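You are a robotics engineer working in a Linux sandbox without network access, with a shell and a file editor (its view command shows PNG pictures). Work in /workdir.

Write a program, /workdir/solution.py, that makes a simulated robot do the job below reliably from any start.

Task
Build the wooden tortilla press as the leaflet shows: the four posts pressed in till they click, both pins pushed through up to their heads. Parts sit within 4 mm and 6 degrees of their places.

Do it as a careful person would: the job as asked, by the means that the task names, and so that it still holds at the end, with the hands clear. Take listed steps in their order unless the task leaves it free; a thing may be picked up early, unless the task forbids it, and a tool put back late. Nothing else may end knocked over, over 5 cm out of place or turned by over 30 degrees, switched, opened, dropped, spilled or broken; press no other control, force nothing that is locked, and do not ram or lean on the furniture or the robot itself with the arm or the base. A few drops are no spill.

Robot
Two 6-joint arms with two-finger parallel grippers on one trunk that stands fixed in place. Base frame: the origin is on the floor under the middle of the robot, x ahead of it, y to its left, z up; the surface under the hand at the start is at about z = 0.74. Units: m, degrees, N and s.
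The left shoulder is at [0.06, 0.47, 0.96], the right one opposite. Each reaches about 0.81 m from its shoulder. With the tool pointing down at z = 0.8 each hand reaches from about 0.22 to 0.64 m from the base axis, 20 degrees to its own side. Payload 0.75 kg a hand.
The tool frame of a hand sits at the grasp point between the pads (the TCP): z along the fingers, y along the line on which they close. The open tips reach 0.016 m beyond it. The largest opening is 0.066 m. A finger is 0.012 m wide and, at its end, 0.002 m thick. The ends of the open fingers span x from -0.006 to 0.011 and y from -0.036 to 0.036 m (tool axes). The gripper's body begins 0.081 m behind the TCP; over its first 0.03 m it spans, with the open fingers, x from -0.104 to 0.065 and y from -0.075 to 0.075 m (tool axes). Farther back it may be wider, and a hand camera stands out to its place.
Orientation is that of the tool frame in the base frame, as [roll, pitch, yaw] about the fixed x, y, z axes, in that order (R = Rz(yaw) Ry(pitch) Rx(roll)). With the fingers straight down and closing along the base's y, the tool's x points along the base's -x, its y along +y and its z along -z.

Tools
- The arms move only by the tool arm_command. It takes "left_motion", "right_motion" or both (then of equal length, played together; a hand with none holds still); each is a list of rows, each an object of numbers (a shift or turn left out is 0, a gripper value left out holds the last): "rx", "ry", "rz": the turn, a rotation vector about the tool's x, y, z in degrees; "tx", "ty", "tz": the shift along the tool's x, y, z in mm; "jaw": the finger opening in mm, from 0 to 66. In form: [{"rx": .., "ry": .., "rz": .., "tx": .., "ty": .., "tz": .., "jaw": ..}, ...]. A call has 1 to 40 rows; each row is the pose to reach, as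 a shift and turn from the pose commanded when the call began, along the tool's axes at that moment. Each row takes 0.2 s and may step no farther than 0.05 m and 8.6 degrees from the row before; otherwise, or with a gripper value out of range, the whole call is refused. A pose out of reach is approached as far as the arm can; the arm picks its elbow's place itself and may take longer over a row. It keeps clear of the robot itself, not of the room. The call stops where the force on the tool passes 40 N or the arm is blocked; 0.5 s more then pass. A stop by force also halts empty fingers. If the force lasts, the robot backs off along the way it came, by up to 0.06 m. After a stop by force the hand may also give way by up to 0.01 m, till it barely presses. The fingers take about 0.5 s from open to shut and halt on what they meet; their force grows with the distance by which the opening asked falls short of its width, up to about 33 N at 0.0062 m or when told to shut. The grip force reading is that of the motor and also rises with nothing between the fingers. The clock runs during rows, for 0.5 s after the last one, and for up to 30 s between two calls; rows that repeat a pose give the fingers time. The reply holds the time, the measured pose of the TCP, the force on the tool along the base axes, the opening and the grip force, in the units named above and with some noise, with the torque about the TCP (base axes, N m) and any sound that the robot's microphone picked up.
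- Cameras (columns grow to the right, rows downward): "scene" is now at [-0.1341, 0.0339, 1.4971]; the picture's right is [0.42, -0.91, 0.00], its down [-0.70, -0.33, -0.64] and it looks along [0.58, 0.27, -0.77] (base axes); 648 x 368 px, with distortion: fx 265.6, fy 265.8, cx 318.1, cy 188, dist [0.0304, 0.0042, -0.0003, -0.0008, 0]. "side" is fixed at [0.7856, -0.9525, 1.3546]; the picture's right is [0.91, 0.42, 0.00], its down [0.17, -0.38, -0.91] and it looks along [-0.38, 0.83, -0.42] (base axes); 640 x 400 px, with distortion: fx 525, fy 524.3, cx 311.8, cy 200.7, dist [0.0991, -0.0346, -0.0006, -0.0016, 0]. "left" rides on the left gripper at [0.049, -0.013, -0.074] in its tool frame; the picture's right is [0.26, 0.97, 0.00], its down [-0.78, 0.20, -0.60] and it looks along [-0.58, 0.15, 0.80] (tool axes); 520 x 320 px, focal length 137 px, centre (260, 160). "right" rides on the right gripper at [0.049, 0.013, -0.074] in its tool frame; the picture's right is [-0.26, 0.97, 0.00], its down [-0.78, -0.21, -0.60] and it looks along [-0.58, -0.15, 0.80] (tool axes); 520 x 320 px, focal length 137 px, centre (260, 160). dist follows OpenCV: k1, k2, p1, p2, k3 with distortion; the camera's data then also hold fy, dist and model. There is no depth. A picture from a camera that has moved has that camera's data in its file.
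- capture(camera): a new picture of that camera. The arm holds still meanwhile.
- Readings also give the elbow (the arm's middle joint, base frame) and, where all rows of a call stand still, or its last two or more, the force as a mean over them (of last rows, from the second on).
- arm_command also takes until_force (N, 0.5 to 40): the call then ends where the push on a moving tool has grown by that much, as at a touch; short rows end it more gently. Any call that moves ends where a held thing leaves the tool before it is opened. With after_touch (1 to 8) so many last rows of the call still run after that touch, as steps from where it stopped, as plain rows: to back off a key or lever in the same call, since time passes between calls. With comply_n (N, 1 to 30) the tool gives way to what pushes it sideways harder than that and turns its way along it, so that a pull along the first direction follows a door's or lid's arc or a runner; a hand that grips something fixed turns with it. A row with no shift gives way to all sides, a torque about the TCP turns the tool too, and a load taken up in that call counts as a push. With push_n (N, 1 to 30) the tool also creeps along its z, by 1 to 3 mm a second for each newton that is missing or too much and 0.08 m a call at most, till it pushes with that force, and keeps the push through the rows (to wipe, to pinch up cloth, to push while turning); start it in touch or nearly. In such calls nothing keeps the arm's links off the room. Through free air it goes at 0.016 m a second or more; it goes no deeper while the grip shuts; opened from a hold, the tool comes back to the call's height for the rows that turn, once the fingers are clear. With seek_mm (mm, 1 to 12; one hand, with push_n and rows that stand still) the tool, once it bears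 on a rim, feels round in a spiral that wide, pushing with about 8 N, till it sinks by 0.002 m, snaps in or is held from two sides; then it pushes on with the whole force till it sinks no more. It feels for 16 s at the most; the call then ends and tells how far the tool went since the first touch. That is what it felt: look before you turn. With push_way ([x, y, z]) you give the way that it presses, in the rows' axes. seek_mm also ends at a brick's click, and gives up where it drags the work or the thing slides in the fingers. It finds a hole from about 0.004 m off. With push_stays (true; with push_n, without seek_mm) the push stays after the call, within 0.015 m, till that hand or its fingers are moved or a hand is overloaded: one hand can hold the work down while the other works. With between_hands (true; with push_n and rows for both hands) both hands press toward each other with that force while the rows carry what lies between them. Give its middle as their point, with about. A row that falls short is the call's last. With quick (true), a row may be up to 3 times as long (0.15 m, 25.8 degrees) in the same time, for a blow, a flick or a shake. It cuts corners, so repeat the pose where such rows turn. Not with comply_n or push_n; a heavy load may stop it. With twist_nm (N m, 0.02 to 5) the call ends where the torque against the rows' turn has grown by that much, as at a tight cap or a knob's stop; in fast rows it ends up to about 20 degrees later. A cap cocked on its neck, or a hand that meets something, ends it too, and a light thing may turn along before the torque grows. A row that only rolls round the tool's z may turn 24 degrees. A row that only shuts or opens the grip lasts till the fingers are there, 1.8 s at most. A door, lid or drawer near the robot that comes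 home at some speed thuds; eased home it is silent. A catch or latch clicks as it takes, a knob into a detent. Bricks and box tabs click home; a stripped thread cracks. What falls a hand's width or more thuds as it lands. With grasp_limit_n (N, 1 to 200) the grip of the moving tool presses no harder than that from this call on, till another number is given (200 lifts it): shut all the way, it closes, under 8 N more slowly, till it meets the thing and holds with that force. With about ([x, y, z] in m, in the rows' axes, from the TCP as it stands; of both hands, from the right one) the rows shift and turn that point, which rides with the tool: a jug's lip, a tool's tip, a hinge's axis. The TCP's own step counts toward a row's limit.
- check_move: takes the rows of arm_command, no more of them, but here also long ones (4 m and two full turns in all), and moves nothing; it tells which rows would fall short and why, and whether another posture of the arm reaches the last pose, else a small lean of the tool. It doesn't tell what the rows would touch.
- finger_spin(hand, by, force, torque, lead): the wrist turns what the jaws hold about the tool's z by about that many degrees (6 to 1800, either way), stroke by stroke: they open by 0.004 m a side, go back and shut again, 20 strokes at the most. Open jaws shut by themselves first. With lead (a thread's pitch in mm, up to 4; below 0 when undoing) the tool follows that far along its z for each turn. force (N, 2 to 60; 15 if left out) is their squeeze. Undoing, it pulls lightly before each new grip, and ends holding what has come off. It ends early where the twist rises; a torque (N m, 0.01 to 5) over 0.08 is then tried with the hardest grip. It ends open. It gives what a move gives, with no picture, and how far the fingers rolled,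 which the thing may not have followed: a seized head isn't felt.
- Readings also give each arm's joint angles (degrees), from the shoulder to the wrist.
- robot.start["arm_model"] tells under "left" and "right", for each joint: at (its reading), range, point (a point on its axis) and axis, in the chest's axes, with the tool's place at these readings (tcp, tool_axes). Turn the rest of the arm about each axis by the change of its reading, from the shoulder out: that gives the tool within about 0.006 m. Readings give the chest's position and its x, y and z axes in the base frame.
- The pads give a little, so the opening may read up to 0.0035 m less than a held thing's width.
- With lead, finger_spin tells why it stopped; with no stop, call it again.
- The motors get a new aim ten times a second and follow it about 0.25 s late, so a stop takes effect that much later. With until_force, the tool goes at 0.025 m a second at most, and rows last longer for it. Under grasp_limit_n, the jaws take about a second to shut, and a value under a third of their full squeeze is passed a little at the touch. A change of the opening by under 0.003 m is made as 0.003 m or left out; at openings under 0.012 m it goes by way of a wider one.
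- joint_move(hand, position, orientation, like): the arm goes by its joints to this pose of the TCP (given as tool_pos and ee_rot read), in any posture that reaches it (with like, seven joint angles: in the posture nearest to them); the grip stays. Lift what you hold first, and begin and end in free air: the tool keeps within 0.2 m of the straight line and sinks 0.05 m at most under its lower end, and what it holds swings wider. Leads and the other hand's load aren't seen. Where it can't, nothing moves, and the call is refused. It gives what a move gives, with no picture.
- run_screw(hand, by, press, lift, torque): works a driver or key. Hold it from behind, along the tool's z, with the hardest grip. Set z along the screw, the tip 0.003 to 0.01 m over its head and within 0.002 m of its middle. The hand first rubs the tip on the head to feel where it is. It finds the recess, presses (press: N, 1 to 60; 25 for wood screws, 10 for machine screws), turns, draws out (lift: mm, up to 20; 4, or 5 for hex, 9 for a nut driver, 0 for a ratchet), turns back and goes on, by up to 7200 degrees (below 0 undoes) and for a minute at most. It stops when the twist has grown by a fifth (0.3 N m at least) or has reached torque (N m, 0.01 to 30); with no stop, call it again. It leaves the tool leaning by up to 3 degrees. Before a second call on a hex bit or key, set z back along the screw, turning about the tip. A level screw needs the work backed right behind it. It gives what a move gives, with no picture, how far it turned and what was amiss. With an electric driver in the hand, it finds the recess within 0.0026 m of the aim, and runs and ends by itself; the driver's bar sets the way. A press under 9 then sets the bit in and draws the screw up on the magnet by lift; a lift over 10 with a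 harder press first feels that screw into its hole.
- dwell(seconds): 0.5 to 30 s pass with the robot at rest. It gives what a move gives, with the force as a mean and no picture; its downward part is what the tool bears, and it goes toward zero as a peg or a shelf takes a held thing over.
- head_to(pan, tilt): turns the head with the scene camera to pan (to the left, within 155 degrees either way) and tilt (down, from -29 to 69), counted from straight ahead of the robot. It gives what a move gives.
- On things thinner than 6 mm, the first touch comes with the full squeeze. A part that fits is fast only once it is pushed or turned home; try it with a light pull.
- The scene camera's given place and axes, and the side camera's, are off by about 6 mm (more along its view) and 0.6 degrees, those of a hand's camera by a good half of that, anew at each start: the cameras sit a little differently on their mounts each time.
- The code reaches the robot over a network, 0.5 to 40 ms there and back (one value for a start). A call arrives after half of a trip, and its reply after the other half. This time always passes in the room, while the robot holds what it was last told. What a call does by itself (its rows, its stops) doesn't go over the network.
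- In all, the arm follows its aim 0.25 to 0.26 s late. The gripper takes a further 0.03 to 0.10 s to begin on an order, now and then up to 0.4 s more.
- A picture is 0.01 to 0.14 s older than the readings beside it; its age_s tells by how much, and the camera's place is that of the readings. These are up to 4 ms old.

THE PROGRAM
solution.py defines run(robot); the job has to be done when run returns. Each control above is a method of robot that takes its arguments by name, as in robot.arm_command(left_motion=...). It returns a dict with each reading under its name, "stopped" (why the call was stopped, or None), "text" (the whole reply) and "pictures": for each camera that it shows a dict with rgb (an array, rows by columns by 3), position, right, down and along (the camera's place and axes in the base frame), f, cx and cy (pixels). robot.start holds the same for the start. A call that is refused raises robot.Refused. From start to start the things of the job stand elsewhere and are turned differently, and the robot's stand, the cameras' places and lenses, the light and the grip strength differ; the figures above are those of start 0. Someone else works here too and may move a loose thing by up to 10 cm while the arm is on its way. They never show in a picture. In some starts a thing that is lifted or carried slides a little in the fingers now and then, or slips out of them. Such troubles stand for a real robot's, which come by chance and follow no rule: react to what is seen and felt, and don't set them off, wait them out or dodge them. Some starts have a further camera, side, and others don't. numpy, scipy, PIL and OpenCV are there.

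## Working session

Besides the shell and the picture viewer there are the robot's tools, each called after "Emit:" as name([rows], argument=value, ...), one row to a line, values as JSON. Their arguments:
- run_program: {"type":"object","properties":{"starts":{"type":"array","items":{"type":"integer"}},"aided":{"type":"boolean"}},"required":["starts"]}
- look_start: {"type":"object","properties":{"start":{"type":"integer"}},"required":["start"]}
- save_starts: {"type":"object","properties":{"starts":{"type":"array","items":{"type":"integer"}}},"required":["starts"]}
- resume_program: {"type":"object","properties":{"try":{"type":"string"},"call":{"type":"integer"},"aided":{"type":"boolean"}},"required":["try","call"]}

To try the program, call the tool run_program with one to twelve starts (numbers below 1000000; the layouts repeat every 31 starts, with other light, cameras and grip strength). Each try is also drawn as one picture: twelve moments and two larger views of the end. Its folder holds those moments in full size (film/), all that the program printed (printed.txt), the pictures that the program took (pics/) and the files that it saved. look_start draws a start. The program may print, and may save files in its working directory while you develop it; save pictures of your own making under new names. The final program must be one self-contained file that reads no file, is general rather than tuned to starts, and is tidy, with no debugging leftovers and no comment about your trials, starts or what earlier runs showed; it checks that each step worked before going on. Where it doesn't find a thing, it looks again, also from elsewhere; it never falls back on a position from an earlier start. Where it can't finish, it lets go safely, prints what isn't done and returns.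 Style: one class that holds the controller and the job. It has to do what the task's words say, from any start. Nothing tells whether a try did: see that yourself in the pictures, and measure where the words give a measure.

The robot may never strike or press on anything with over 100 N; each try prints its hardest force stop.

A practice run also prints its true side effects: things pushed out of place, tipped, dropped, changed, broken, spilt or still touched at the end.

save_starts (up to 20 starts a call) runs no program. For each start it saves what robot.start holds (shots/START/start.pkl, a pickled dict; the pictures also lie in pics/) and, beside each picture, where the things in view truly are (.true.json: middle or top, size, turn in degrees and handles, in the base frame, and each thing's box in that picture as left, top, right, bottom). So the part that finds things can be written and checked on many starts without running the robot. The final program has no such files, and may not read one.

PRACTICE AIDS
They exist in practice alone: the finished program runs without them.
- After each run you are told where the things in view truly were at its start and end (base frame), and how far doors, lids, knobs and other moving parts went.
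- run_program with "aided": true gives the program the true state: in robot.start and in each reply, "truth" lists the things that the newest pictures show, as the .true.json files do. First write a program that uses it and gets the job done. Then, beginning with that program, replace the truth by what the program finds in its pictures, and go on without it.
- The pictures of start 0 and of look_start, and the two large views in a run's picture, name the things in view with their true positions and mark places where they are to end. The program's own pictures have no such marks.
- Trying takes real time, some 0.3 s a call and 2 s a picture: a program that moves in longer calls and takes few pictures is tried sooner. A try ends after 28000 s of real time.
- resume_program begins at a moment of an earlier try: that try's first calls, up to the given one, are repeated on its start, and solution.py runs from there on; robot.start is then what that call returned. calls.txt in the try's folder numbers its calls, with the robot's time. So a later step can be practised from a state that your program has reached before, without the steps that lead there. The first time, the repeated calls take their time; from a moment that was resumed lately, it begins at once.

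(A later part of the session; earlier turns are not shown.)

```bash
cd /workdir && cat src/c_vision.py src/cc_detect.py
```

```text
# ---------------------------------------------------------------- pictures

SHADES = np.array([[0.6], [0.15]])  # how bright an upright face is beside a level one: in the light, and away from it


def stated_pose(picture):
    pose = shift(picture["position"])
    pose[:3, :3] = Rotation.from_matrix(np.c_[picture["right"], picture["down"], picture["along"]]).as_matrix()
    return pose


def project(picture, points):
    """Pixels of points that are given in the camera's frame."""
    x, y = points[..., 0] / points[..., 2], points[..., 1] / points[..., 2]
    if "dist" in picture:
        k1, k2, p1, p2, k3 = picture["dist"]
        r = np.minimum(x * x + y * y, 3)
        grow = 1 + r * (k1 + r * (k2 + r * k3))
        x, y = x * grow + 2 * p1 * x * y + p2 * (r + 2 * x * x), y * grow + p1 * (r + 2 * y * y) + 2 * p2 * x * y
    return np.stack([picture["f"] * x + picture["cx"], picture.get("fy", picture["f"]) * y + picture["cy"]], -1) - 0.5


def in_frame(picture, pixels, border=3):
    return ((pixels > border) & (pixels < np.array(picture["rgb"].shape[1::-1]) - 1 - border)).all(-1)


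def cast(scene, eye, rays):
    """What each ray meets first among the scene's (model, pose) pairs and the table."""
    count = len(rays)
    hit = Record(depth=np.where(rays[:, 2] < -1e-3, (TABLE - eye[2]) / np.minimum(rays[:, 2], -1e-3), 9.0) + 0.006,
                 thing=np.full(count, -1), solid=np.zeros(count, int), normal=np.tile(Z, (count, 1)),
                 colour=np.tile(np.array(COLOURS["table"], float), (count, 1)))
    for k, (model, pose) in enumerate(scene):
        origin, ways = (eye - pose[:3, 3]) @ pose[:3, :3], rays @ pose[:3, :3]
        middle = model.middle - origin
        index = np.flatnonzero(middle @ middle - np.maximum(ways @ middle, 0) ** 2 < model.radius ** 2)
        for first in range(0, len(index), 2000):
            near = index[first:first + 2000]
            slope = (ways[near] @ model.planes[..., :3].reshape(-1, 3).T).reshape(len(near), *model.planes.shape[:2])
            slope[np.abs(slope) < 1e-9] = 1e-9
            reach = -(model.planes[..., :3] @ origin + model.planes[..., 3]) / slope
            entries = np.where(slope < 0, reach, -9)
            face, entry = entries.argmax(2), entries.max(2)
            entry[(entry > np.where(slope > 0, reach, 9).min(2)) | (entry < 0)] = 99
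            rows = np.flatnonzero(entry.min(1) < hit.depth[near])
            solid, near = entry[rows].argmin(1), near[rows]
            hit.depth[near], hit.thing[near], hit.solid[near] = entry[rows, solid], k, solid
            hit.normal[near] = model.planes[solid, face[rows, solid], :3] @ pose[:3, :3].T
            hit.colour[near] = model.colours[solid]
    return hit


def features(colours):
    """Brightness and two hues, scaled so that a change of light moves them little."""
    level = colours.sum(-1) / 3 + 15
    return np.stack([0.35 * np.log(level), (colours[..., 0] - colours[..., 1]) / level,
                     (colours[..., 1] - colours[..., 2]) / level], -1)


def shine_shifts(model, index, sight, pull):
    """Of a steel shaft only the shine has edges. Gives how far inside they tend to lie, in pixels, for either flank."""
    steel = (model.colours == COLOURS["steel"]).all(1)
    radial = model.edges[index, :3] * [1, 0, 1]
    flanks = np.cross(radial, sight)[:, 1:2] * [1, -1] > 0
    shifts = -0.4 * (pull * radial).sum(1) * steel[model.owner[index]]
    return (shifts[:, None] * flanks)[:, :2 * steel.any()]


def outline(picture, camera, scene, k, gap=2.0):
    """Samples of the edges of the scene's k-th thing that should show, about gap pixels apart."""
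    model, pose = scene[k]
    edges, relative = model.edges, inverse(camera) @ pose
    sight = edges[:, :3] - inverse(relative)[:3, 3]
    front = [(sight * edges[:, i:i + 3]).sum(1) < 0 for i in (6, 9)]
    sharp = (edges[:, 6:9] * edges[:, 9:12]).sum(1) < 0.6
    points = apply(relative, edges[:, :3])
    index = np.flatnonzero(((front[0] != front[1]) | (front[0] & sharp)) & (points[:, 2] > 0.01))
    points = points[index]
    pixels = project(picture, points)
    steps = project(picture, points + edges[index, 3:6] @ relative[:3, :3].T * edges[index, 12:]) - pixels
    run = np.cumsum(np.minimum(norm(steps, axis=1), gap)) // gap
    keep = in_frame(picture, pixels) & (np.diff(run, prepend=0) > 0)
    index, points, pixels, steps = index[keep], points[keep], pixels[keep], unit(steps[keep])
    normals = np.c_[-steps[:, 1], steps[:, 0]]
    distance, aside = norm(points, axis=1), np.c_[normals, np.zeros(len(index))] * 0.8 / picture["f"]
    rays = unit(np.vstack([points / points[:, 2:] + way * aside for way in (-1, 1)])) @ camera[:3, :3].T
    hit = Record(**{name: value.reshape(2, len(index), *value.shape[1:])
                    for name, value in vars(cast(scene, camera[:3, 3], rays)).items()})
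    slack = 0.002 + 3 * distance / picture["f"]
    own = (hit.thing == k) & (hit.solid == model.owner[index]) & (np.abs(hit.depth - distance) < 2 * slack)
    differs = (hit.colour[0] != hit.colour[1]).any(1) | (model.creases & (hit.normal.prod(0).sum(1) < 0.7))
    good = own.any(0) & differs & (own | (hit.depth > distance - 0.6 * slack)).all(0)
    lit = hit.colour[:, :, None] * (SHADES + (1 - SHADES) * np.clip(hit.normal[..., 2:, None], 0, 1))
    pull = picture["f"] / points[:, 2:] * np.c_[normals, -(normals * points[:, :2]).sum(1) / points[:, 2]]
    pull = pull @ relative[:3, :3]
    shine = shine_shifts(model, index, sight[index], pull)
    pixels = pixels + normals * shine.sum(1, keepdims=True)
    return Record(pixels=pixels[good], normals=normals[good], sides=lit[:, good], shine=shine[good],
                  jacobian=np.c_[pull, np.cross(edges[index, :3], pull)][good])


def responses(picture, edges, reach):
    """For places on each edge's normal, half a pixel apart: how much they look like that edge, the same by the plain
    step in colour, which peaks right on the edge, and the colours there."""
    offsets = np.arange(-reach - 1, reach + 1.01, 0.5)
    image = picture.setdefault("float", picture["rgb"].astype(np.float32))
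    colours = 0
    for aside in (-1, 0, 1):
        centres = edges.pixels + aside * edges.normals[:, ::-1] * [1, -1]
        grid = (centres[:, None] + edges.normals[:, None] * offsets[:, None]).astype(np.float32)
        colours = colours + cv2.remap(image, grid, None, cv2.INTER_LINEAR, borderMode=cv2.BORDER_REPLICATE) / 3
    seen = features(colours)
    step, likeness = seen[:, 4:] - seen[:, :-4], 0
    for expected in np.swapaxes(features(edges.sides[1]) - features(edges.sides[0]), 0, 1):
        scale = np.c_[np.full(len(expected), 0.2), np.repeat(0.1 + 0.22 * norm(expected[:, 1:], axis=1)[:, None], 2, 1)]
        actual, wanted = step / scale[:, None], (expected / scale)[:, None]
        part = np.clip((actual * wanted).sum(2) / ((wanted ** 2).sum(2) + 1e-6), 0.5, 1.4)
        likeness = np.maximum(likeness, np.exp(-0.5 * ((actual - part[..., None] * wanted) ** 2).sum(2)))
    plain_step = colours[:, 4:] - colours[:, :-4]
    return offsets[2:-2], norm(step, axis=2) * likeness, norm(plain_step, axis=2) * likeness, colours


def match(picture, edges, reach):
    """The offset in pixels and the strength of the best edge near each sample."""
    offsets, response, steep, colours = responses(picture, edges, reach)
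    rows = np.arange(len(response))
    peak = (steep >= np.roll(steep, 1, 1)) & (steep > np.roll(steep, -1, 1))
    peak[:, [0, -1]] = False
    best = (np.sqrt(response) * peak * np.exp(-0.5 * (offsets / reach) ** 2)).argmax(1)
    slope = np.einsum("nsc,nc->ns", colours[:, 3:-1] - colours[:, 1:-3], colours[rows, best + 4] - colours[rows, best])
    window = np.clip(best[:, None] + np.arange(-3, 4), 0, len(offsets) - 1)
    weight = np.maximum(slope[rows[:, None], window], 0)
    weight = np.maximum(weight - 0.3 * weight.max(1, keepdims=True), 0) + 1e-9
    return (weight * offsets[window]).sum(1) / weight.sum(1), response[rows, best] * peak[rows, best]


def root(covariance):
    values, vectors = np.linalg.eigh(covariance)
    return vectors * np.sqrt(np.maximum(values, 1e-14))


def search(picture, edges, factor):
    """The twist that lays the samples best on edges, by a random search that narrows. The factor is the root of the
    twist's covariance."""
    thin = slice(None, None, len(edges.pixels) // 200 + 1)
    edges = Record(pixels=edges.pixels[thin], normals=edges.normals[thin], sides=edges.sides[:, thin],
                   jacobian=edges.jacobian[thin])
    moves = (edges.jacobian @ factor).astype(np.float32)
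    scatter = np.percentile(norm(moves, axis=1), 80)
    if scatter < 0.7:
        return np.zeros(len(factor))
    reach = int(np.clip(3.5 * scatter, 4, 40))
    response = np.minimum(responses(picture, edges, reach)[1], 0.15).astype(np.float32)
    response[:, [0, -1]] = 0
    random = np.random.default_rng(0)
    trials = random.normal(size=(int(np.clip(400 * scatter, 400, 4000)), len(factor)))
    first = np.arange(len(moves)) * response.shape[1]
    for blur, scale in ((0.6, 0.5), (0.45, 0.3), (0.3, 0.15), (0.15, 0.08), (0, 0)):
        soft = cv2.GaussianBlur(response, (0, 1), max(1.0, blur * min(scatter, 12))).ravel()
        places = np.clip(2 * (trials.astype(np.float32) @ moves.T + reach) + 0.5, 0, 4 * reach).astype(int)
        score = soft[first + places].sum(1) - 0.03 * (trials ** 2).sum(1)
        best = np.vstack([trials[np.argsort(-score)[:19]], np.zeros(len(factor))])
        trials = np.vstack([best, np.repeat(best, 40, 0)
                            + scale * random.normal(size=(800, len(factor))) * random.random((800, 1))])
    return factor @ best[0]


def fit(picture, camera, scene, k, covariance, fewest=10):
    """Fits the scene's k-th thing to the picture. Gives the twist of the thing, its information matrix and how
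    many of its edges were met; None where too little of it shows. The shifts of a shine are fitted along."""
    model, pose = scene[k]

    def sample(twist):
        edges = outline(picture, camera, scene[:k] + [(model, pose @ from_twist(twist[:6]))] + scene[k + 1:], k)
        if len(twist) > 6:
            edges.pixels += edges.normals * (edges.shine @ twist[6:])[:, None]
        edges.jacobian = np.c_[edges.jacobian, edges.shine]
        return edges

    edges = sample(np.zeros(6))
    if len(edges.pixels) < fewest:
        return None
    extra = np.eye(edges.shine.shape[1])
    factor = block_diag(root(covariance), extra)
    twist = search(picture, edges, factor)
    for reach in (3, 2, 1.5) if twist.any() else (2,):
        edges = sample(twist) if twist.any() else edges
        if len(edges.pixels) < fewest:
            return None
        offsets, strength = match(picture, edges, reach)
        trust, start = np.clip(strength / 0.15, 0, 1) ** 2 * (strength > 0.025), twist
        for _ in range(6):
            misses = offsets - edges.jacobian @ (twist - start)
            weight = trust / (1 + (misses / (0.3 * reach)) ** 2) ** 2 / 0.6 ** 2
            information = edges.jacobian.T @ (edges.jacobian * weight[:, None])
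            evidence = edges.jacobian.T @ (weight * offsets) + information @ start
            twist = factor @ np.linalg.solve(factor.T @ information @ factor + np.eye(len(twist)), factor.T @ evidence)
    slack = np.clip(0.4 * MM * norm(edges.jacobian[:, :3], axis=1), 0.8, 1.3)
    met = np.clip((strength - 0.015) / 0.05, 0, 1) * (np.abs(offsets - edges.jacobian @ (twist - start)) < slack)
    plain = np.clip(norm(features(edges.sides[1, :, 0]) - features(edges.sides[0, :, 0]), axis=1) / 0.4, 0.25, 1)
    lost = information[:6, 6:] @ np.linalg.inv(information[6:, 6:] + extra) @ information[6:, :6]
    return Record(relative=inverse(camera) @ pose @ from_twist(twist[:6]), twist=twist[:6],
                  information=information[:6, :6] - lost, slope=(evidence - information @ twist)[:6], count=len(met),
                  share=met @ plain / plain.sum())



COLOUR_CELLS = (66, 190, 110)


def within(bounds, places, margin=0.0):
    return ((places[..., :2] > bounds[0] - margin) & (places[..., :2] < bounds[1] + margin)).all(-1)


def find_table(picture, camera):
    """The lowest and highest x and y of the table: the first long, straight edges on the way out from its middle.
    Its far edge is out of reach."""
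    def edge(way, start, end, span):
        values = np.arange(start, end, 0.004)
        spots = TABLE * Z + values[:, None, None] * way + np.linspace(*span, 80)[:, None] * np.abs(np.cross(Z, way))
        pixels = project(picture, apply(inverse(camera), spots)).astype(np.float32)
        seen = features(cv2.remap(picture["rgb"].astype(np.float32), pixels, None, cv2.INTER_LINEAR))
        steps = seen[5:] - seen[:-5]
        steps = np.percentile((steps * unit(np.median(steps, 1, keepdims=True))).sum(2), 25, axis=1)
        first = np.argmax(np.r_[steps[:-1] > 0.05, True])
        return (values[first + steps[first:first + 5].argmax()] + 0.01) * way.sum()

    return np.array([[edge(-X, -0.33, -0.14, (-0.25, 0.6)), edge(-Y, 0.15, 0.7, (0.3, 0.8))],
                     [0.86, edge(Y, 0.5, 1.05, (0.3, 0.8))]])


def pixel_rays(picture):
    """The way that each pixel looks, in the camera's frame."""
    height, width = picture["rgb"].shape[:2]
    pixels = np.stack(np.meshgrid(np.arange(width), np.arange(height)), -1).reshape(-1, 1, 2) + 0.5
    fx, fy = picture["f"], picture.get("fy", picture["f"])
    matrix = np.array([[fx, 0, picture["cx"]], [0, fy, picture["cy"]], [0, 0, 1]])
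    flat = cv2.undistortPoints(pixels, matrix, np.array(picture.get("dist", [0.0] * 5)))[:, 0]
    return unit(np.c_[flat, np.ones(len(flat))])


def evened(picture, table):
    """The features of all pixels, with the light evened out by those that should show the table."""
    rgb, wanted = picture["rgb"].astype(np.float32) + 1, np.array(COLOURS["table"], np.float32)
    table = table.reshape(rgb.shape[:2])
    light = np.median(rgb[table] if table.sum() > 300 else rgb.reshape(-1, 3), 0)
    for scatter in ((0.12, 0.06, 0.06), (0.05, 0.03, 0.018)):
        miss = (features(rgb * wanted / light) - features(wanted)) / scatter
        weight = (table * np.exp(-0.5 * (miss ** 2).sum(2)))[..., None]
        sums = cv2.GaussianBlur(np.dstack([rgb * weight + light / 100, weight + 0.01]).astype(np.float32), (0, 0), 22)
        light = sums[..., :3] / sums[..., 3:]
    return features(rgb * wanted / light).reshape(-1, 3).astype(np.float32)


def colour_cells(seen):
    return np.ravel_multi_index(((seen - [0.9, -1.4, -0.3]) / 0.02).astype(int).T, COLOUR_CELLS, mode="clip")


@lru_cache(None)
def likelihood(colour, upward):
    """How likely each cell of features is on a face of this colour, in chance shade, glare and overexposure."""
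    random, count = np.random.default_rng(0), 200000

    def either(chance, usual, rare):
        return np.where(random.random((count, 1)) < chance, rare, usual)

    def normal(mean, scatter, columns=1):
        return random.normal(mean, scatter, (count, columns))

    shade = either(0.25 if upward else 0.85, normal(0.02, 0.1), normal(-0.6, 0.35))
    warmth, saturation = 1 + normal(1, 0.25) * [0, 0.25, 0.7], np.ptp(colour) / max(colour)
    looks = colour * np.exp(shade * warmth + normal(0, 0.01 + saturation ** 3 / 8, 3))
    glare = either(0.3 if upward else 0.1, normal(0, 1500), normal(0, 100) ** 2) * np.exp(2 * shade)
    looks = np.minimum(np.sqrt(np.maximum(looks ** 2 + glare, 25)), normal(255, 35) * normal(1, 0.06, 3))
    mirrored = COLOURS["table"] * np.exp(shade * random.random((count, 1)))
    looks += either(0.3 if upward else 0.6, 0, np.abs(normal(0, 0.25))) * (mirrored - looks) + normal(0, 1.5, 3)
    cells = np.bincount(colour_cells(features(looks.clip(0))), minlength=np.prod(COLOUR_CELLS)).reshape(COLOUR_CELLS)
    return (gaussian_filter(cells.astype(np.float32), 0.6).ravel() / (count * 0.02 ** 3) + 0.01).astype(np.float16)


def read_view(picture, camera, scene, bounds, suspects):
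    """What is left to explain in a picture: for each pixel its ray, how far off the scene lies there, its colour, and
    how likely that colour is for the scene. The light is judged by the table where none of the suspects may lie."""
    rays = pixel_rays(picture) @ camera[:3, :3].T
    hit = cast(scene, camera[:3, 3], rays)
    spots = camera[:3, 3] + rays * hit.depth[:, None]
    table = (hit.thing < 0) & within(bounds, spots, -0.015) & (cast(suspects, camera[:3, 3], rays).thing < 0)
    seen, usual = evened(picture, table), np.zeros(len(rays), np.float32)
    cells, codes = colour_cells(seen), (hit.colour @ [2 ** 17, 2 ** 9, 2] + (hit.normal[:, 2] > 0.3)).astype(int)
    for code, first in zip(*np.unique(codes, return_index=True)):
        usual[codes == code] = likelihood(tuple(hit.colour[first]), code % 2)[cells[codes == code]]
    miss = seen - features(np.array(COLOURS["table"], np.float32))
    plain = miss[table & (norm(miss / [0.08, 0.06, 0.04], axis=1) < 1)]
    grain = (plain.T @ plain + 0.01 * np.eye(3)) / (len(plain) + 30)
    bare = np.exp(-0.5 * (miss @ np.linalg.inv(grain) * miss).sum(1)) / np.sqrt(np.linalg.det(2 * np.pi * grain))
    usual = np.where(hit.thing < 0, 0.3 * likelihood(COLOURS["table"], False)[cells] + bare, usual)
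    odd = np.isin(hit.colour[:, 2], [COLOURS["paper"][2], COLOURS["robot"][2]]).reshape(picture["rgb"].shape[:2])
    trusted = within(bounds, spots, -0.005) > cv2.dilate(odd.astype(np.uint8), np.ones((9, 9))).ravel()
    return Record(picture=picture, camera=camera, rays=rays, depth=hit.depth, cells=cells, usual=usual + 0.1,
                  most=np.where(trusted, 3, 0.2))


def evidence(view, model):
    """For each solid, its sides and its top, how much each pixel speaks for it. Paper may be printed on."""
    maps = {colour: [np.log(likelihood(colour, upward)[view.cells] / view.usual)
                     .clip(-1 if colour == COLOURS["paper"] else -3, view.most) for upward in (False, True)]
            for colour in set(map(tuple, model.colours))}
    return np.array([maps[tuple(colour)] for colour in model.colours], np.float32)


def rough_score(view, shape, maps, poses, thin=1):
    """How well each pose of the shape explains the picture, by points on its surface."""
    samples, relative = shape.surface, (inverse(view.camera) @ poses).astype(np.float32)
    points = apply(relative, samples.points[::thin].astype(np.float32))
    points[..., 2] = np.maximum(points[..., 2], 0.02)
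    facing = -np.einsum("hnc,hnc->hn", points, samples.normals[::thin] @ np.swapaxes(relative[:, :3, :3], 1, 2))
    pixels = project(view.picture, points) + 0.5
    index = np.where(in_frame(view.picture, pixels, 0), pixels.astype(int) @ [1, view.picture["rgb"].shape[1]], -1)
    shows = (facing > 0) & (index >= 0) & (norm(points, axis=2) < view.depth[index] + 0.005)
    upward = (poses[:, 2, :3] @ samples.normals[::thin].T > 0.3).astype(int)
    area = facing / points[..., 2] ** 3 * samples.area * thin * view.picture["f"] ** 2
    return (maps[samples.solids[::thin], upward, index] * area * shows).sum(1)


def exact_score(view, model, maps, pose):
    """How well the model explains the picture, pixel by pixel."""
    middle = apply(pose, model.middle[None])[0] - view.camera[:3, 3]
    near = np.flatnonzero(middle @ middle - np.maximum(view.rays @ middle, 0) ** 2 < model.radius ** 2)
    hit = cast([(model, pose)], view.camera[:3, 3], view.rays[near])
    shows = (hit.thing == 0) & (hit.depth < view.depth[near] + 0.005)
    return maps[hit.solid, (hit.normal[:, 2] > 0.3).astype(int), near][shows].sum()


def suggest(view, shape, maps, level, allowed, count):
    """The likeliest poses in which the shape lies about, unlike each other. The function level gives the height of
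    what lies under places, and allowed tells where it may be."""
    random, eye = np.random.default_rng(0), view.camera[:3, 3]

    def lying(ways, places):
        return shift(np.c_[places[:, :2], level(places)]) @ turn(Z, places[:, 2]) @ shape.lies[ways]

    spots = eye + view.rays * (view.depth - 0.02)[:, None]
    chance = cv2.blur(maps[0].max(0).reshape(view.picture["rgb"].shape[:2]), (3, 3)).ravel().clip(0) ** 3
    chance *= allowed(spots, shape.model.radius) * (spots[:, 2] < TABLE + 0.05 + shape.model.radius)
    if not chance.any():
        return []
    seeds = random.choice(len(chance), 5000, p=chance / chance.sum(dtype=float))
    ways = random.integers(len(shape.lies), size=len(seeds))
    places = np.c_[spots[seeds, :2], random.random(len(seeds)) * 360]
    own = random.choice(shape.surface.points[shape.surface.solids == 0], len(seeds))
    own = apply(lying(ways, places), own[:, None])[:, 0]
    depths = (own[:, 2] - eye[2]) / np.minimum(view.rays[seeds, 2], -0.01)
    places[:, :2] += (eye + view.rays[seeds] * depths[:, None] - own)[:, :2]
    size, extents = shape.model.radius, np.ptp(apply(shape.lies, shape.model.corners), axis=1)
    extents[:, 2] = 70 * extents[:, :2].min(1) / extents[:, :2].max(1)
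    for thin, keep, scale in ((4, 120, 0.4), (3, 60, 0.25), (2, 40, 0.15), (1, 25, 0.1), (1, 20, 0.05), (1, count, 0)):
        score = rough_score(view, shape, maps, lying(ways, places), thin)
        score[~allowed(places, 0)] = 0
        kept, free = [], score > 0
        while free.any() and len(kept) < keep:
            kept.append(np.argmax(score * free))
            apart = places - places[kept[-1]]
            elsewhere = (norm(apart[:, :2], axis=1) > size / 2) | (np.cos(np.radians(apart[:, 2])) < 0.85)
            free &= elsewhere | (ways != ways[kept[-1]])
        if not kept or not scale:
            return list(lying(ways[kept], places[kept])) if kept else []
        noise = random.normal(size=(len(kept), 25, 3)) * np.linspace(0, 1, 25)[:, None] ** 2 * extents[ways[kept], None]
        noise = apply(turn(Z, places[kept, 2]), scale * noise)
        ways, places = np.repeat(ways[kept], 25), (places[kept][:, None] + noise).reshape(-1, 3)


def leanings(view, shape, maps, near, blocks):
    """The likeliest poses near a point in which the shape has a corner on the table and leans on one of the boxes."""
    random, eye, corners = np.random.default_rng(0), view.camera[:3, 3], shape.model.corners - shape.model.middle
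    poses = shift(np.tile(near, (600, 1)))
    poses[:, :3, :3] = Rotation.random(len(poses), random_state=0).as_matrix()
    for keep, tries, degrees, scatter in ((150, 8, 12, 0.3), (50, 20, 12, 0.15), (20, 40, 7, 0.08), (6, 60, 4, 0.04)):
        noise = random.normal(size=(len(poses), tries, 6)) * np.linspace(0, 1, tries)[:, None] ** 0.5
        poses, noise = np.repeat(poses, tries, 0), noise.reshape(-1, 6)
        poses[:, :3, :3] = Rotation.from_rotvec(degrees * noise[:, 3:], degrees=True).as_matrix() @ poses[:, :3, :3]
        rays = poses[:, :3, 3] + scatter * shape.model.radius * noise[:, :3] - eye
        heights = TABLE - (corners @ poses[:, 2, :3].T).min(0)
        poses[:, :3, 3] = eye + rays * ((heights - eye[2]) / rays[:, 2])[:, None]
        own = poses @ shift(-shape.model.middle)
        gaps = distances(apply(own, shape.surface.points[::6]), blocks).min(1)
        score = rough_score(view, shape, maps, own, 3) / (1 + (gaps / (scatter * 0.1)) ** 2)
        index = score.reshape(-1, tries).argmax(1) + np.arange(0, len(score), tries)
        poses = poses[index[np.argsort(-score[index])[:keep]]]
    return list(poses @ shift(-shape.model.middle))
```

```bash
cd /workdir && cat src/d_sense.py
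```

```text
# ---------------------------------------------------------------- the controller and the job

# An arm's errors: joint offsets, give per N m, a part that changes from posture to posture, the shoulder's shift.
LOCAL, STAND = slice(12, 18), slice(18, 21)
LOCAL_ERROR = np.array([0.05, 0.05, 0.07, 0.12, 0.12, 0.15])
ARM_ERROR = np.r_[[1.5, 1.5, 2, 3, 3, 3], [1e-4, 0.12, 0.25, 0.8, 0.8, 1e-4], LOCAL_ERROR, [4 * MM] * 3]
GOOD_SHARE, SURE_SHARE = 0.45, 0.65
DRAG_COST = 2.5
PATIENCE = 14
PARKED, STANDING_BY, SHOWING = np.array([[0, -28, 95, 0, 85, 0], [0, -12, 95, 0, 85, 0], [-52, 18, 88, 0, 64, 0.0]])
INVENTORY = ("base", "plate", "leaflet", "board", "tall post", "tall post", "short post", "short post", "block",
             "rest", "lever", "pin", "pin")
FIXTURES = ("leaflet", "board", "rest")
LARGE = ("base", "plate") + FIXTURES


def among(body, bodies):
    return any(body is each for each in bodies)


def is_held(thing):
    return hasattr(thing.parent, "joints")


class Setback(Exception):
    """Something did not go as planned; the step is worth another try."""


TROUBLES = (Setback, ArithmeticError, LookupError, ValueError, cv2.error)  # a search or a fit may also break down


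class PressBuilder:
    def __init__(self, robot):
        self.robot = robot
        self.covariance = np.zeros((0, 0))
        self.bodies, self.things, self.arms, self.cameras = [], [], {}, {}
        self.lenses, self.viewpoints, self.clicked, self.job = robot.start["pictures"], [], False, None
        self.table = np.array([[0.0, -1.0], [1.0, 1.0]])
        for side in SHOULDERS:
            self.arms[side] = Record(
                side=side, errors=np.zeros(len(ARM_ERROR)), states=self.add_states(np.diag(ARM_ERROR ** 2)),
                joints=None, aim=None, way=np.zeros(6), lag=np.array([0, -0.6, -0.3, 0, 0, 0.0]),
                play=np.array([0.3, 0.45, 0.35, 0.12, 0.15, 0.35]),
                held=None, width=0.0, mishaps=0, stopped=False, calibrated=False)
            self.cameras[side] = self.add_body(self.arms[side], hand_camera_mount(side), spread((2, 2, 4), 0.35))
        head = Record(parent=None, pose=np.eye(4), states=None)
        self.cameras["scene"] = self.add_body(head, np.eye(4), spread((6, 6, 11), 0.6))
        for kind in INVENTORY:
            self.things.append(self.add_body(None, np.eye(4), spread(1, 1), kind=kind, shape=SHAPES[kind], found=False,
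                                             sure=False, seen=0, absent=False, missed=0, tried=[], drags=0,
                                             step=None, done=False))
        self.base = self.first("base")
        self.note(robot.start)

    # ------------------------------------------------------------ the estimate

    def add_states(self, covariance):
        first = len(self.covariance)
        self.covariance = block_diag(self.covariance, covariance)
        return np.arange(first, len(self.covariance))

    def add_body(self, parent, pose, covariance, **more):
        self.bodies.append(Record(parent=parent, pose=pose, states=self.add_states(covariance), **more))
        return self.bodies[-1]

    def other(self, arm):
        return self.arms["left" if arm.side == "right" else "right"]

    def error_basis(self, arm, joints):
        """How the joints' true angles depend on the arm's errors."""
        torques = gravity_torques(chain(arm.side, joints), arm.held.shape.mass if arm.held else 0)
        return np.c_[np.eye(6), np.diag(torques), np.eye(6), np.zeros((6, 3))]

    def arm_frames(self, arm):
        frames = chain(arm.side, arm.joints + arm.basis @ arm.errors)
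        return shift(arm.errors[STAND]) @ np.array(frames)

    def pose(self, body):
        """Where an arm's tool, a camera or a thing is in the room."""
        if body is None:
            return np.eye(4)
        return self.arm_frames(body)[-1] if hasattr(body, "joints") else self.pose(body.parent) @ body.pose

    def jacobian(self, body):
        """How the body's twist depends on the filter's states."""
        result = np.zeros((6, len(self.covariance)))
        if hasattr(body, "joints"):
            frames = self.arm_frames(body)
            back = inverse(frames[-1])
            axes = np.array([adjoint(back @ joint)[:, 3:] @ axis for joint, axis in zip(frames, JOINT_AXES)])
            result[:, body.states] = np.radians(axes.T) @ body.basis
            result[:3, body.states[STAND]] = back[:3, :3]
        elif body is not None:
            result = adjoint(inverse(body.pose)) @ self.jacobian(body.parent)
            if body.states is not None:
                result[:, body.states] += np.eye(6)
        return result

    def relative(self, body, reference):
        """The body's pose as seen from the reference, and the jacobian of its twist."""
        pose = inverse(self.pose(reference)) @ self.pose(body)
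        return pose, self.jacobian(body) - adjoint(inverse(pose)) @ self.jacobian(reference)

    def doubt(self, body, reference):
        jacobian = self.relative(body, reference)[1]
        return jacobian @ self.covariance @ jacobian.T

    def measure(self, body, reference, pose, information, slope, floor):
        """Takes in a measured pose of the body as seen from the reference."""
        soften = np.linalg.inv(np.eye(6) + information @ floor)
        information, slope = soften @ information, soften @ slope
        done = np.zeros(len(self.covariance))
        for _ in range(3):
            present, jacobian = self.relative(body, reference)
            miss = to_twist(inverse(present) @ pose) + jacobian @ done
            cross = self.covariance @ jacobian.T
            gain = cross @ np.linalg.inv(np.eye(6) + information @ jacobian @ cross)
            change = gain @ (information @ miss + slope) - done
            done += change
            for arm in self.arms.values():
                arm.errors += change[arm.states]
            for each in self.bodies:
                each.pose = each.pose @ from_twist(change[each.states])
            if norm(jacobian @ change) < 0.01:
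                break
        self.covariance -= gain @ information @ cross.T
        self.covariance = (self.covariance + self.covariance.T) / 2

    def loosen(self, body, covariance):
        self.covariance[np.ix_(body.states, body.states)] += covariance

    def put(self, body, parent, pose, covariance):
        """Forgets what was known of the body and sets it anew."""
        body.parent, body.pose = parent, pose
        self.covariance[body.states] = self.covariance[:, body.states] = 0
        self.loosen(body, covariance)

    def attach(self, body, parent):
        """From now on the body moves with this parent."""
        pose, jacobian = self.relative(body, parent)
        cross = jacobian @ self.covariance
        self.covariance[body.states], self.covariance[:, body.states] = cross, cross.T
        self.covariance[np.ix_(body.states, body.states)] = cross @ jacobian.T
        body.parent, body.pose = parent, pose

    def note(self, reply):
        """Takes in the readings of a reply."""
        self.clicked |= "snap" in reply["text"].partition("heard:")[2]
        for side, arm in self.arms.items():
            tool = shift(reply[side + "_tool_pos"])
            tool[:3, :3] = Rotation.from_euler("xyz", reply[side + "_ee_rot"], degrees=True).as_matrix()
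            sense = -1 if side == "left" else 1
            coarse = np.delete(reply[side + "_joint angles"], 2) * [sense, 1, 1, sense, 1, sense]
            joints = min(postures(side, tool), key=lambda each: np.abs(each - coarse).max())
            joints = joints if np.abs(joints - coarse).max() < 1 else coarse
            if arm.joints is not None and np.abs(joints - arm.joints).max() > 0.1:
                keep = 0.9 * np.exp(-np.abs(joints - arm.joints).max() / 20)
                local = arm.states[LOCAL]
                arm.errors[LOCAL] *= keep
                self.covariance[local] *= keep
                self.covariance[:, local] *= keep
                self.covariance[local, local] += (1 - keep ** 2) * LOCAL_ERROR ** 2
            arm.joints, arm.basis = joints, self.error_basis(arm, joints)
            arm.opening = reply[side + "_gripper_width"]
        return reply

    # ------------------------------------------------------------ looking

    def middle(self, thing):
        return apply(self.pose(thing), thing.shape.model.middle[None])[0]

    def first(self, kind):
        return self.things[INVENTORY.index(kind)]

    def known(self):
        return [thing for thing in self.things if thing.found]

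    def family(self, thing):
        """The thing and all that has been fitted to it."""
        return [thing] + [member for each in self.things if each.parent is thing for member in self.family(each)]

    def robot_scene(self, *without):
        scene = [(PLATFORM_MODEL, np.eye(4))]
        for arm in self.arms.values():
            frames = self.arm_frames(arm)
            fingers = [frames[-1] @ shift(0, way * arm.opening / 2, 0) for way in (1, -1)]
            if not among(arm, without):
                scene += [(LIMB_MODEL, frames[1] @ turn(Y, ELBOW_SET)), (LIMB_MODEL, frames[3]),
                          (BODY_MODEL, frames[-1]), *zip(FINGERTIP_MODELS, fingers), *zip(KNUCKLE_MODELS, fingers)]
        return scene

    def scene(self, first, *without):
        """All that may show in a picture, beginning with the given thing, if any."""
        things = [first] * bool(first) + [thing for thing in self.known() if not among(thing, (first, *without))]
        return [(thing.shape.model, self.pose(thing)) for thing in things] + self.robot_scene(*without)

    def photograph(self, name):
        reply = self.robot.capture(camera=name)
        picture = dict(reply["pictures"][name], camera=self.cameras[name])
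        self.clicked |= "snap" in reply["text"].partition("heard:")[2]
        if name not in self.arms:
            picture["camera"].parent.pose = stated_pose(picture)
        return picture

    def look(self, name, *focus):
        """Takes a picture and learns from it."""
        self.study(self.photograph(name), focus)

    def study(self, picture, focus=()):
        """Fits to the picture all things that are not in doubt."""
        camera, things = picture["camera"], self.known()
        scene = self.scene(None)
        for thing in self.things:
            thing.seen, thing.absent = 0, False
        sighted = [(thing, outline(picture, self.pose(camera), scene, k)) for k, thing in enumerate(things)
                   if thing.sure or among(thing, focus)]
        sighted.sort(key=lambda each: (each[0].missed > 0, -len(each[1].pixels)))
        standing = [(thing, edges) for thing, edges in sighted if not is_held(thing) and len(edges.pixels) >= 10]
        guess = self.guess_camera(picture, standing) if standing else None
        for thing, edges in sighted:
            if len(edges.pixels) >= 10 or among(thing, focus):
                self.sight(picture, thing, among(thing, focus), None if is_held(thing) else guess)
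                guess = None if thing.seen and not is_held(thing) and len(edges.pixels) > 60 else guess

    def guess_camera(self, picture, sighted):
        """Where a camera of doubtful pose is, judged by all that stands in its view; None if it is known well."""
        pose, doubt = self.pose(picture["camera"]), self.doubt(picture["camera"], sighted[0][0])
        edges = Record(pixels=np.vstack([each.pixels for _, each in sighted]),
                       normals=np.vstack([each.normals for _, each in sighted]),
                       sides=np.hstack([each.sides for _, each in sighted]),
                       jacobian=np.vstack([-each.jacobian @ adjoint(inverse(self.pose(thing)) @ pose)
                                           for thing, each in sighted]))
        if np.median(norm(edges.jacobian @ root(doubt), axis=1)) < 2.5:
            return None
        return pose @ from_twist(search(picture, edges, root(doubt)))

    def sight(self, picture, thing, in_focus, guess=None):
        """Fits one thing to the picture. A thing in focus is also sought farther off, for it may have moved. A held
        pin shows so badly to its own hand's camera that only a gross shift counts."""
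        camera, scene, lead = picture["camera"], self.scene(thing), thing.shape.lead[None]
        self.loosen(thing, spread(0.03, 0.02))
        pose, doubt, freedom = self.pose(camera), self.doubt(thing, camera), self.freedom(thing)
        if guess is not None:
            lever = adjoint(inverse(scene[0][1]) @ guess)
            pose, doubt = guess, self.doubt(thing, None) + lever @ spread(3, 0.7) @ lever.T
        doubt = 2 * doubt + thing.shape.blur
        result = fit(picture, pose, scene, 0, doubt)
        wider = fit(picture, pose, scene, 0, doubt + freedom) if in_focus else None
        if wider and wider.share > GOOD_SHARE and (not result or wider.share > result.share + 0.05 + 4 / wider.count):
            result = wider
        if result and result.share > GOOD_SHARE + 2 / result.count:
            gross = norm(apply(from_twist(result.twist), lead) - lead) > 6 * MM
            if gross or thing.kind != "pin" or thing.parent is not camera.parent:
                self.loosen(thing, freedom * (result is wider))
                self.take_in(picture, thing, result)
        elif result and result.count > 40 and result.share < 0.35:
            thing.absent, thing.missed = True, thing.missed + 1
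        return result

    def take_in(self, picture, thing, result):
        """Learns from a fit. How far off a thing is shows worst, and the more so the smaller it seems."""
        ray = unit(inverse(result.relative)[:3, 3] - thing.shape.model.middle)
        depth = 0.1 * norm(result.relative[:3, 3]) ** 2 / (picture["f"] * thing.shape.model.radius)
        floor = thing.shape.blur + block_diag(np.outer(ray, ray) * depth ** 2, np.zeros((3, 3)))
        self.measure(thing, picture["camera"], result.relative, result.information, result.slope, floor)
        thing.seen, thing.missed = result.share, 0

    def freedom(self, thing, millimetres=7, degrees=8, otherwise=(0.3, 0.5)):
        """The covariance of a slide, between the fingers for a held thing and else level, and of what else it does."""
        if is_held(thing):
            axes = inverse(thing.pose) @ shift(0, 0, 0.006) @ turn(X, 90)
        else:
            axes = inverse(self.pose(thing)) @ shift(self.middle(thing))
        slide = spread((millimetres, millimetres, otherwise[0]), (otherwise[1], otherwise[1], degrees))
        return adjoint(axes) @ slide @ adjoint(axes).T

    def calibrate_mount(self, picture, arm):
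        """Finds how a hand's camera sits on its mount from the fingertips in its picture."""
        camera = picture["camera"]
        for model, way in zip(FINGERTIP_MODELS, (1, -1)):
            finger = Record(parent=arm, pose=shift(0, way * arm.opening / 2, 0), states=None)
            scene = [(model, self.pose(finger))] + [each for each in self.robot_scene() if each[0] is not model]
            result = fit(picture, self.pose(camera), scene, 0, 2 * self.doubt(finger, camera))
            if result and result.share > 0.7:
                self.measure(finger, camera, result.relative, result.information, result.slope, spread(0.15, 0.7))
```

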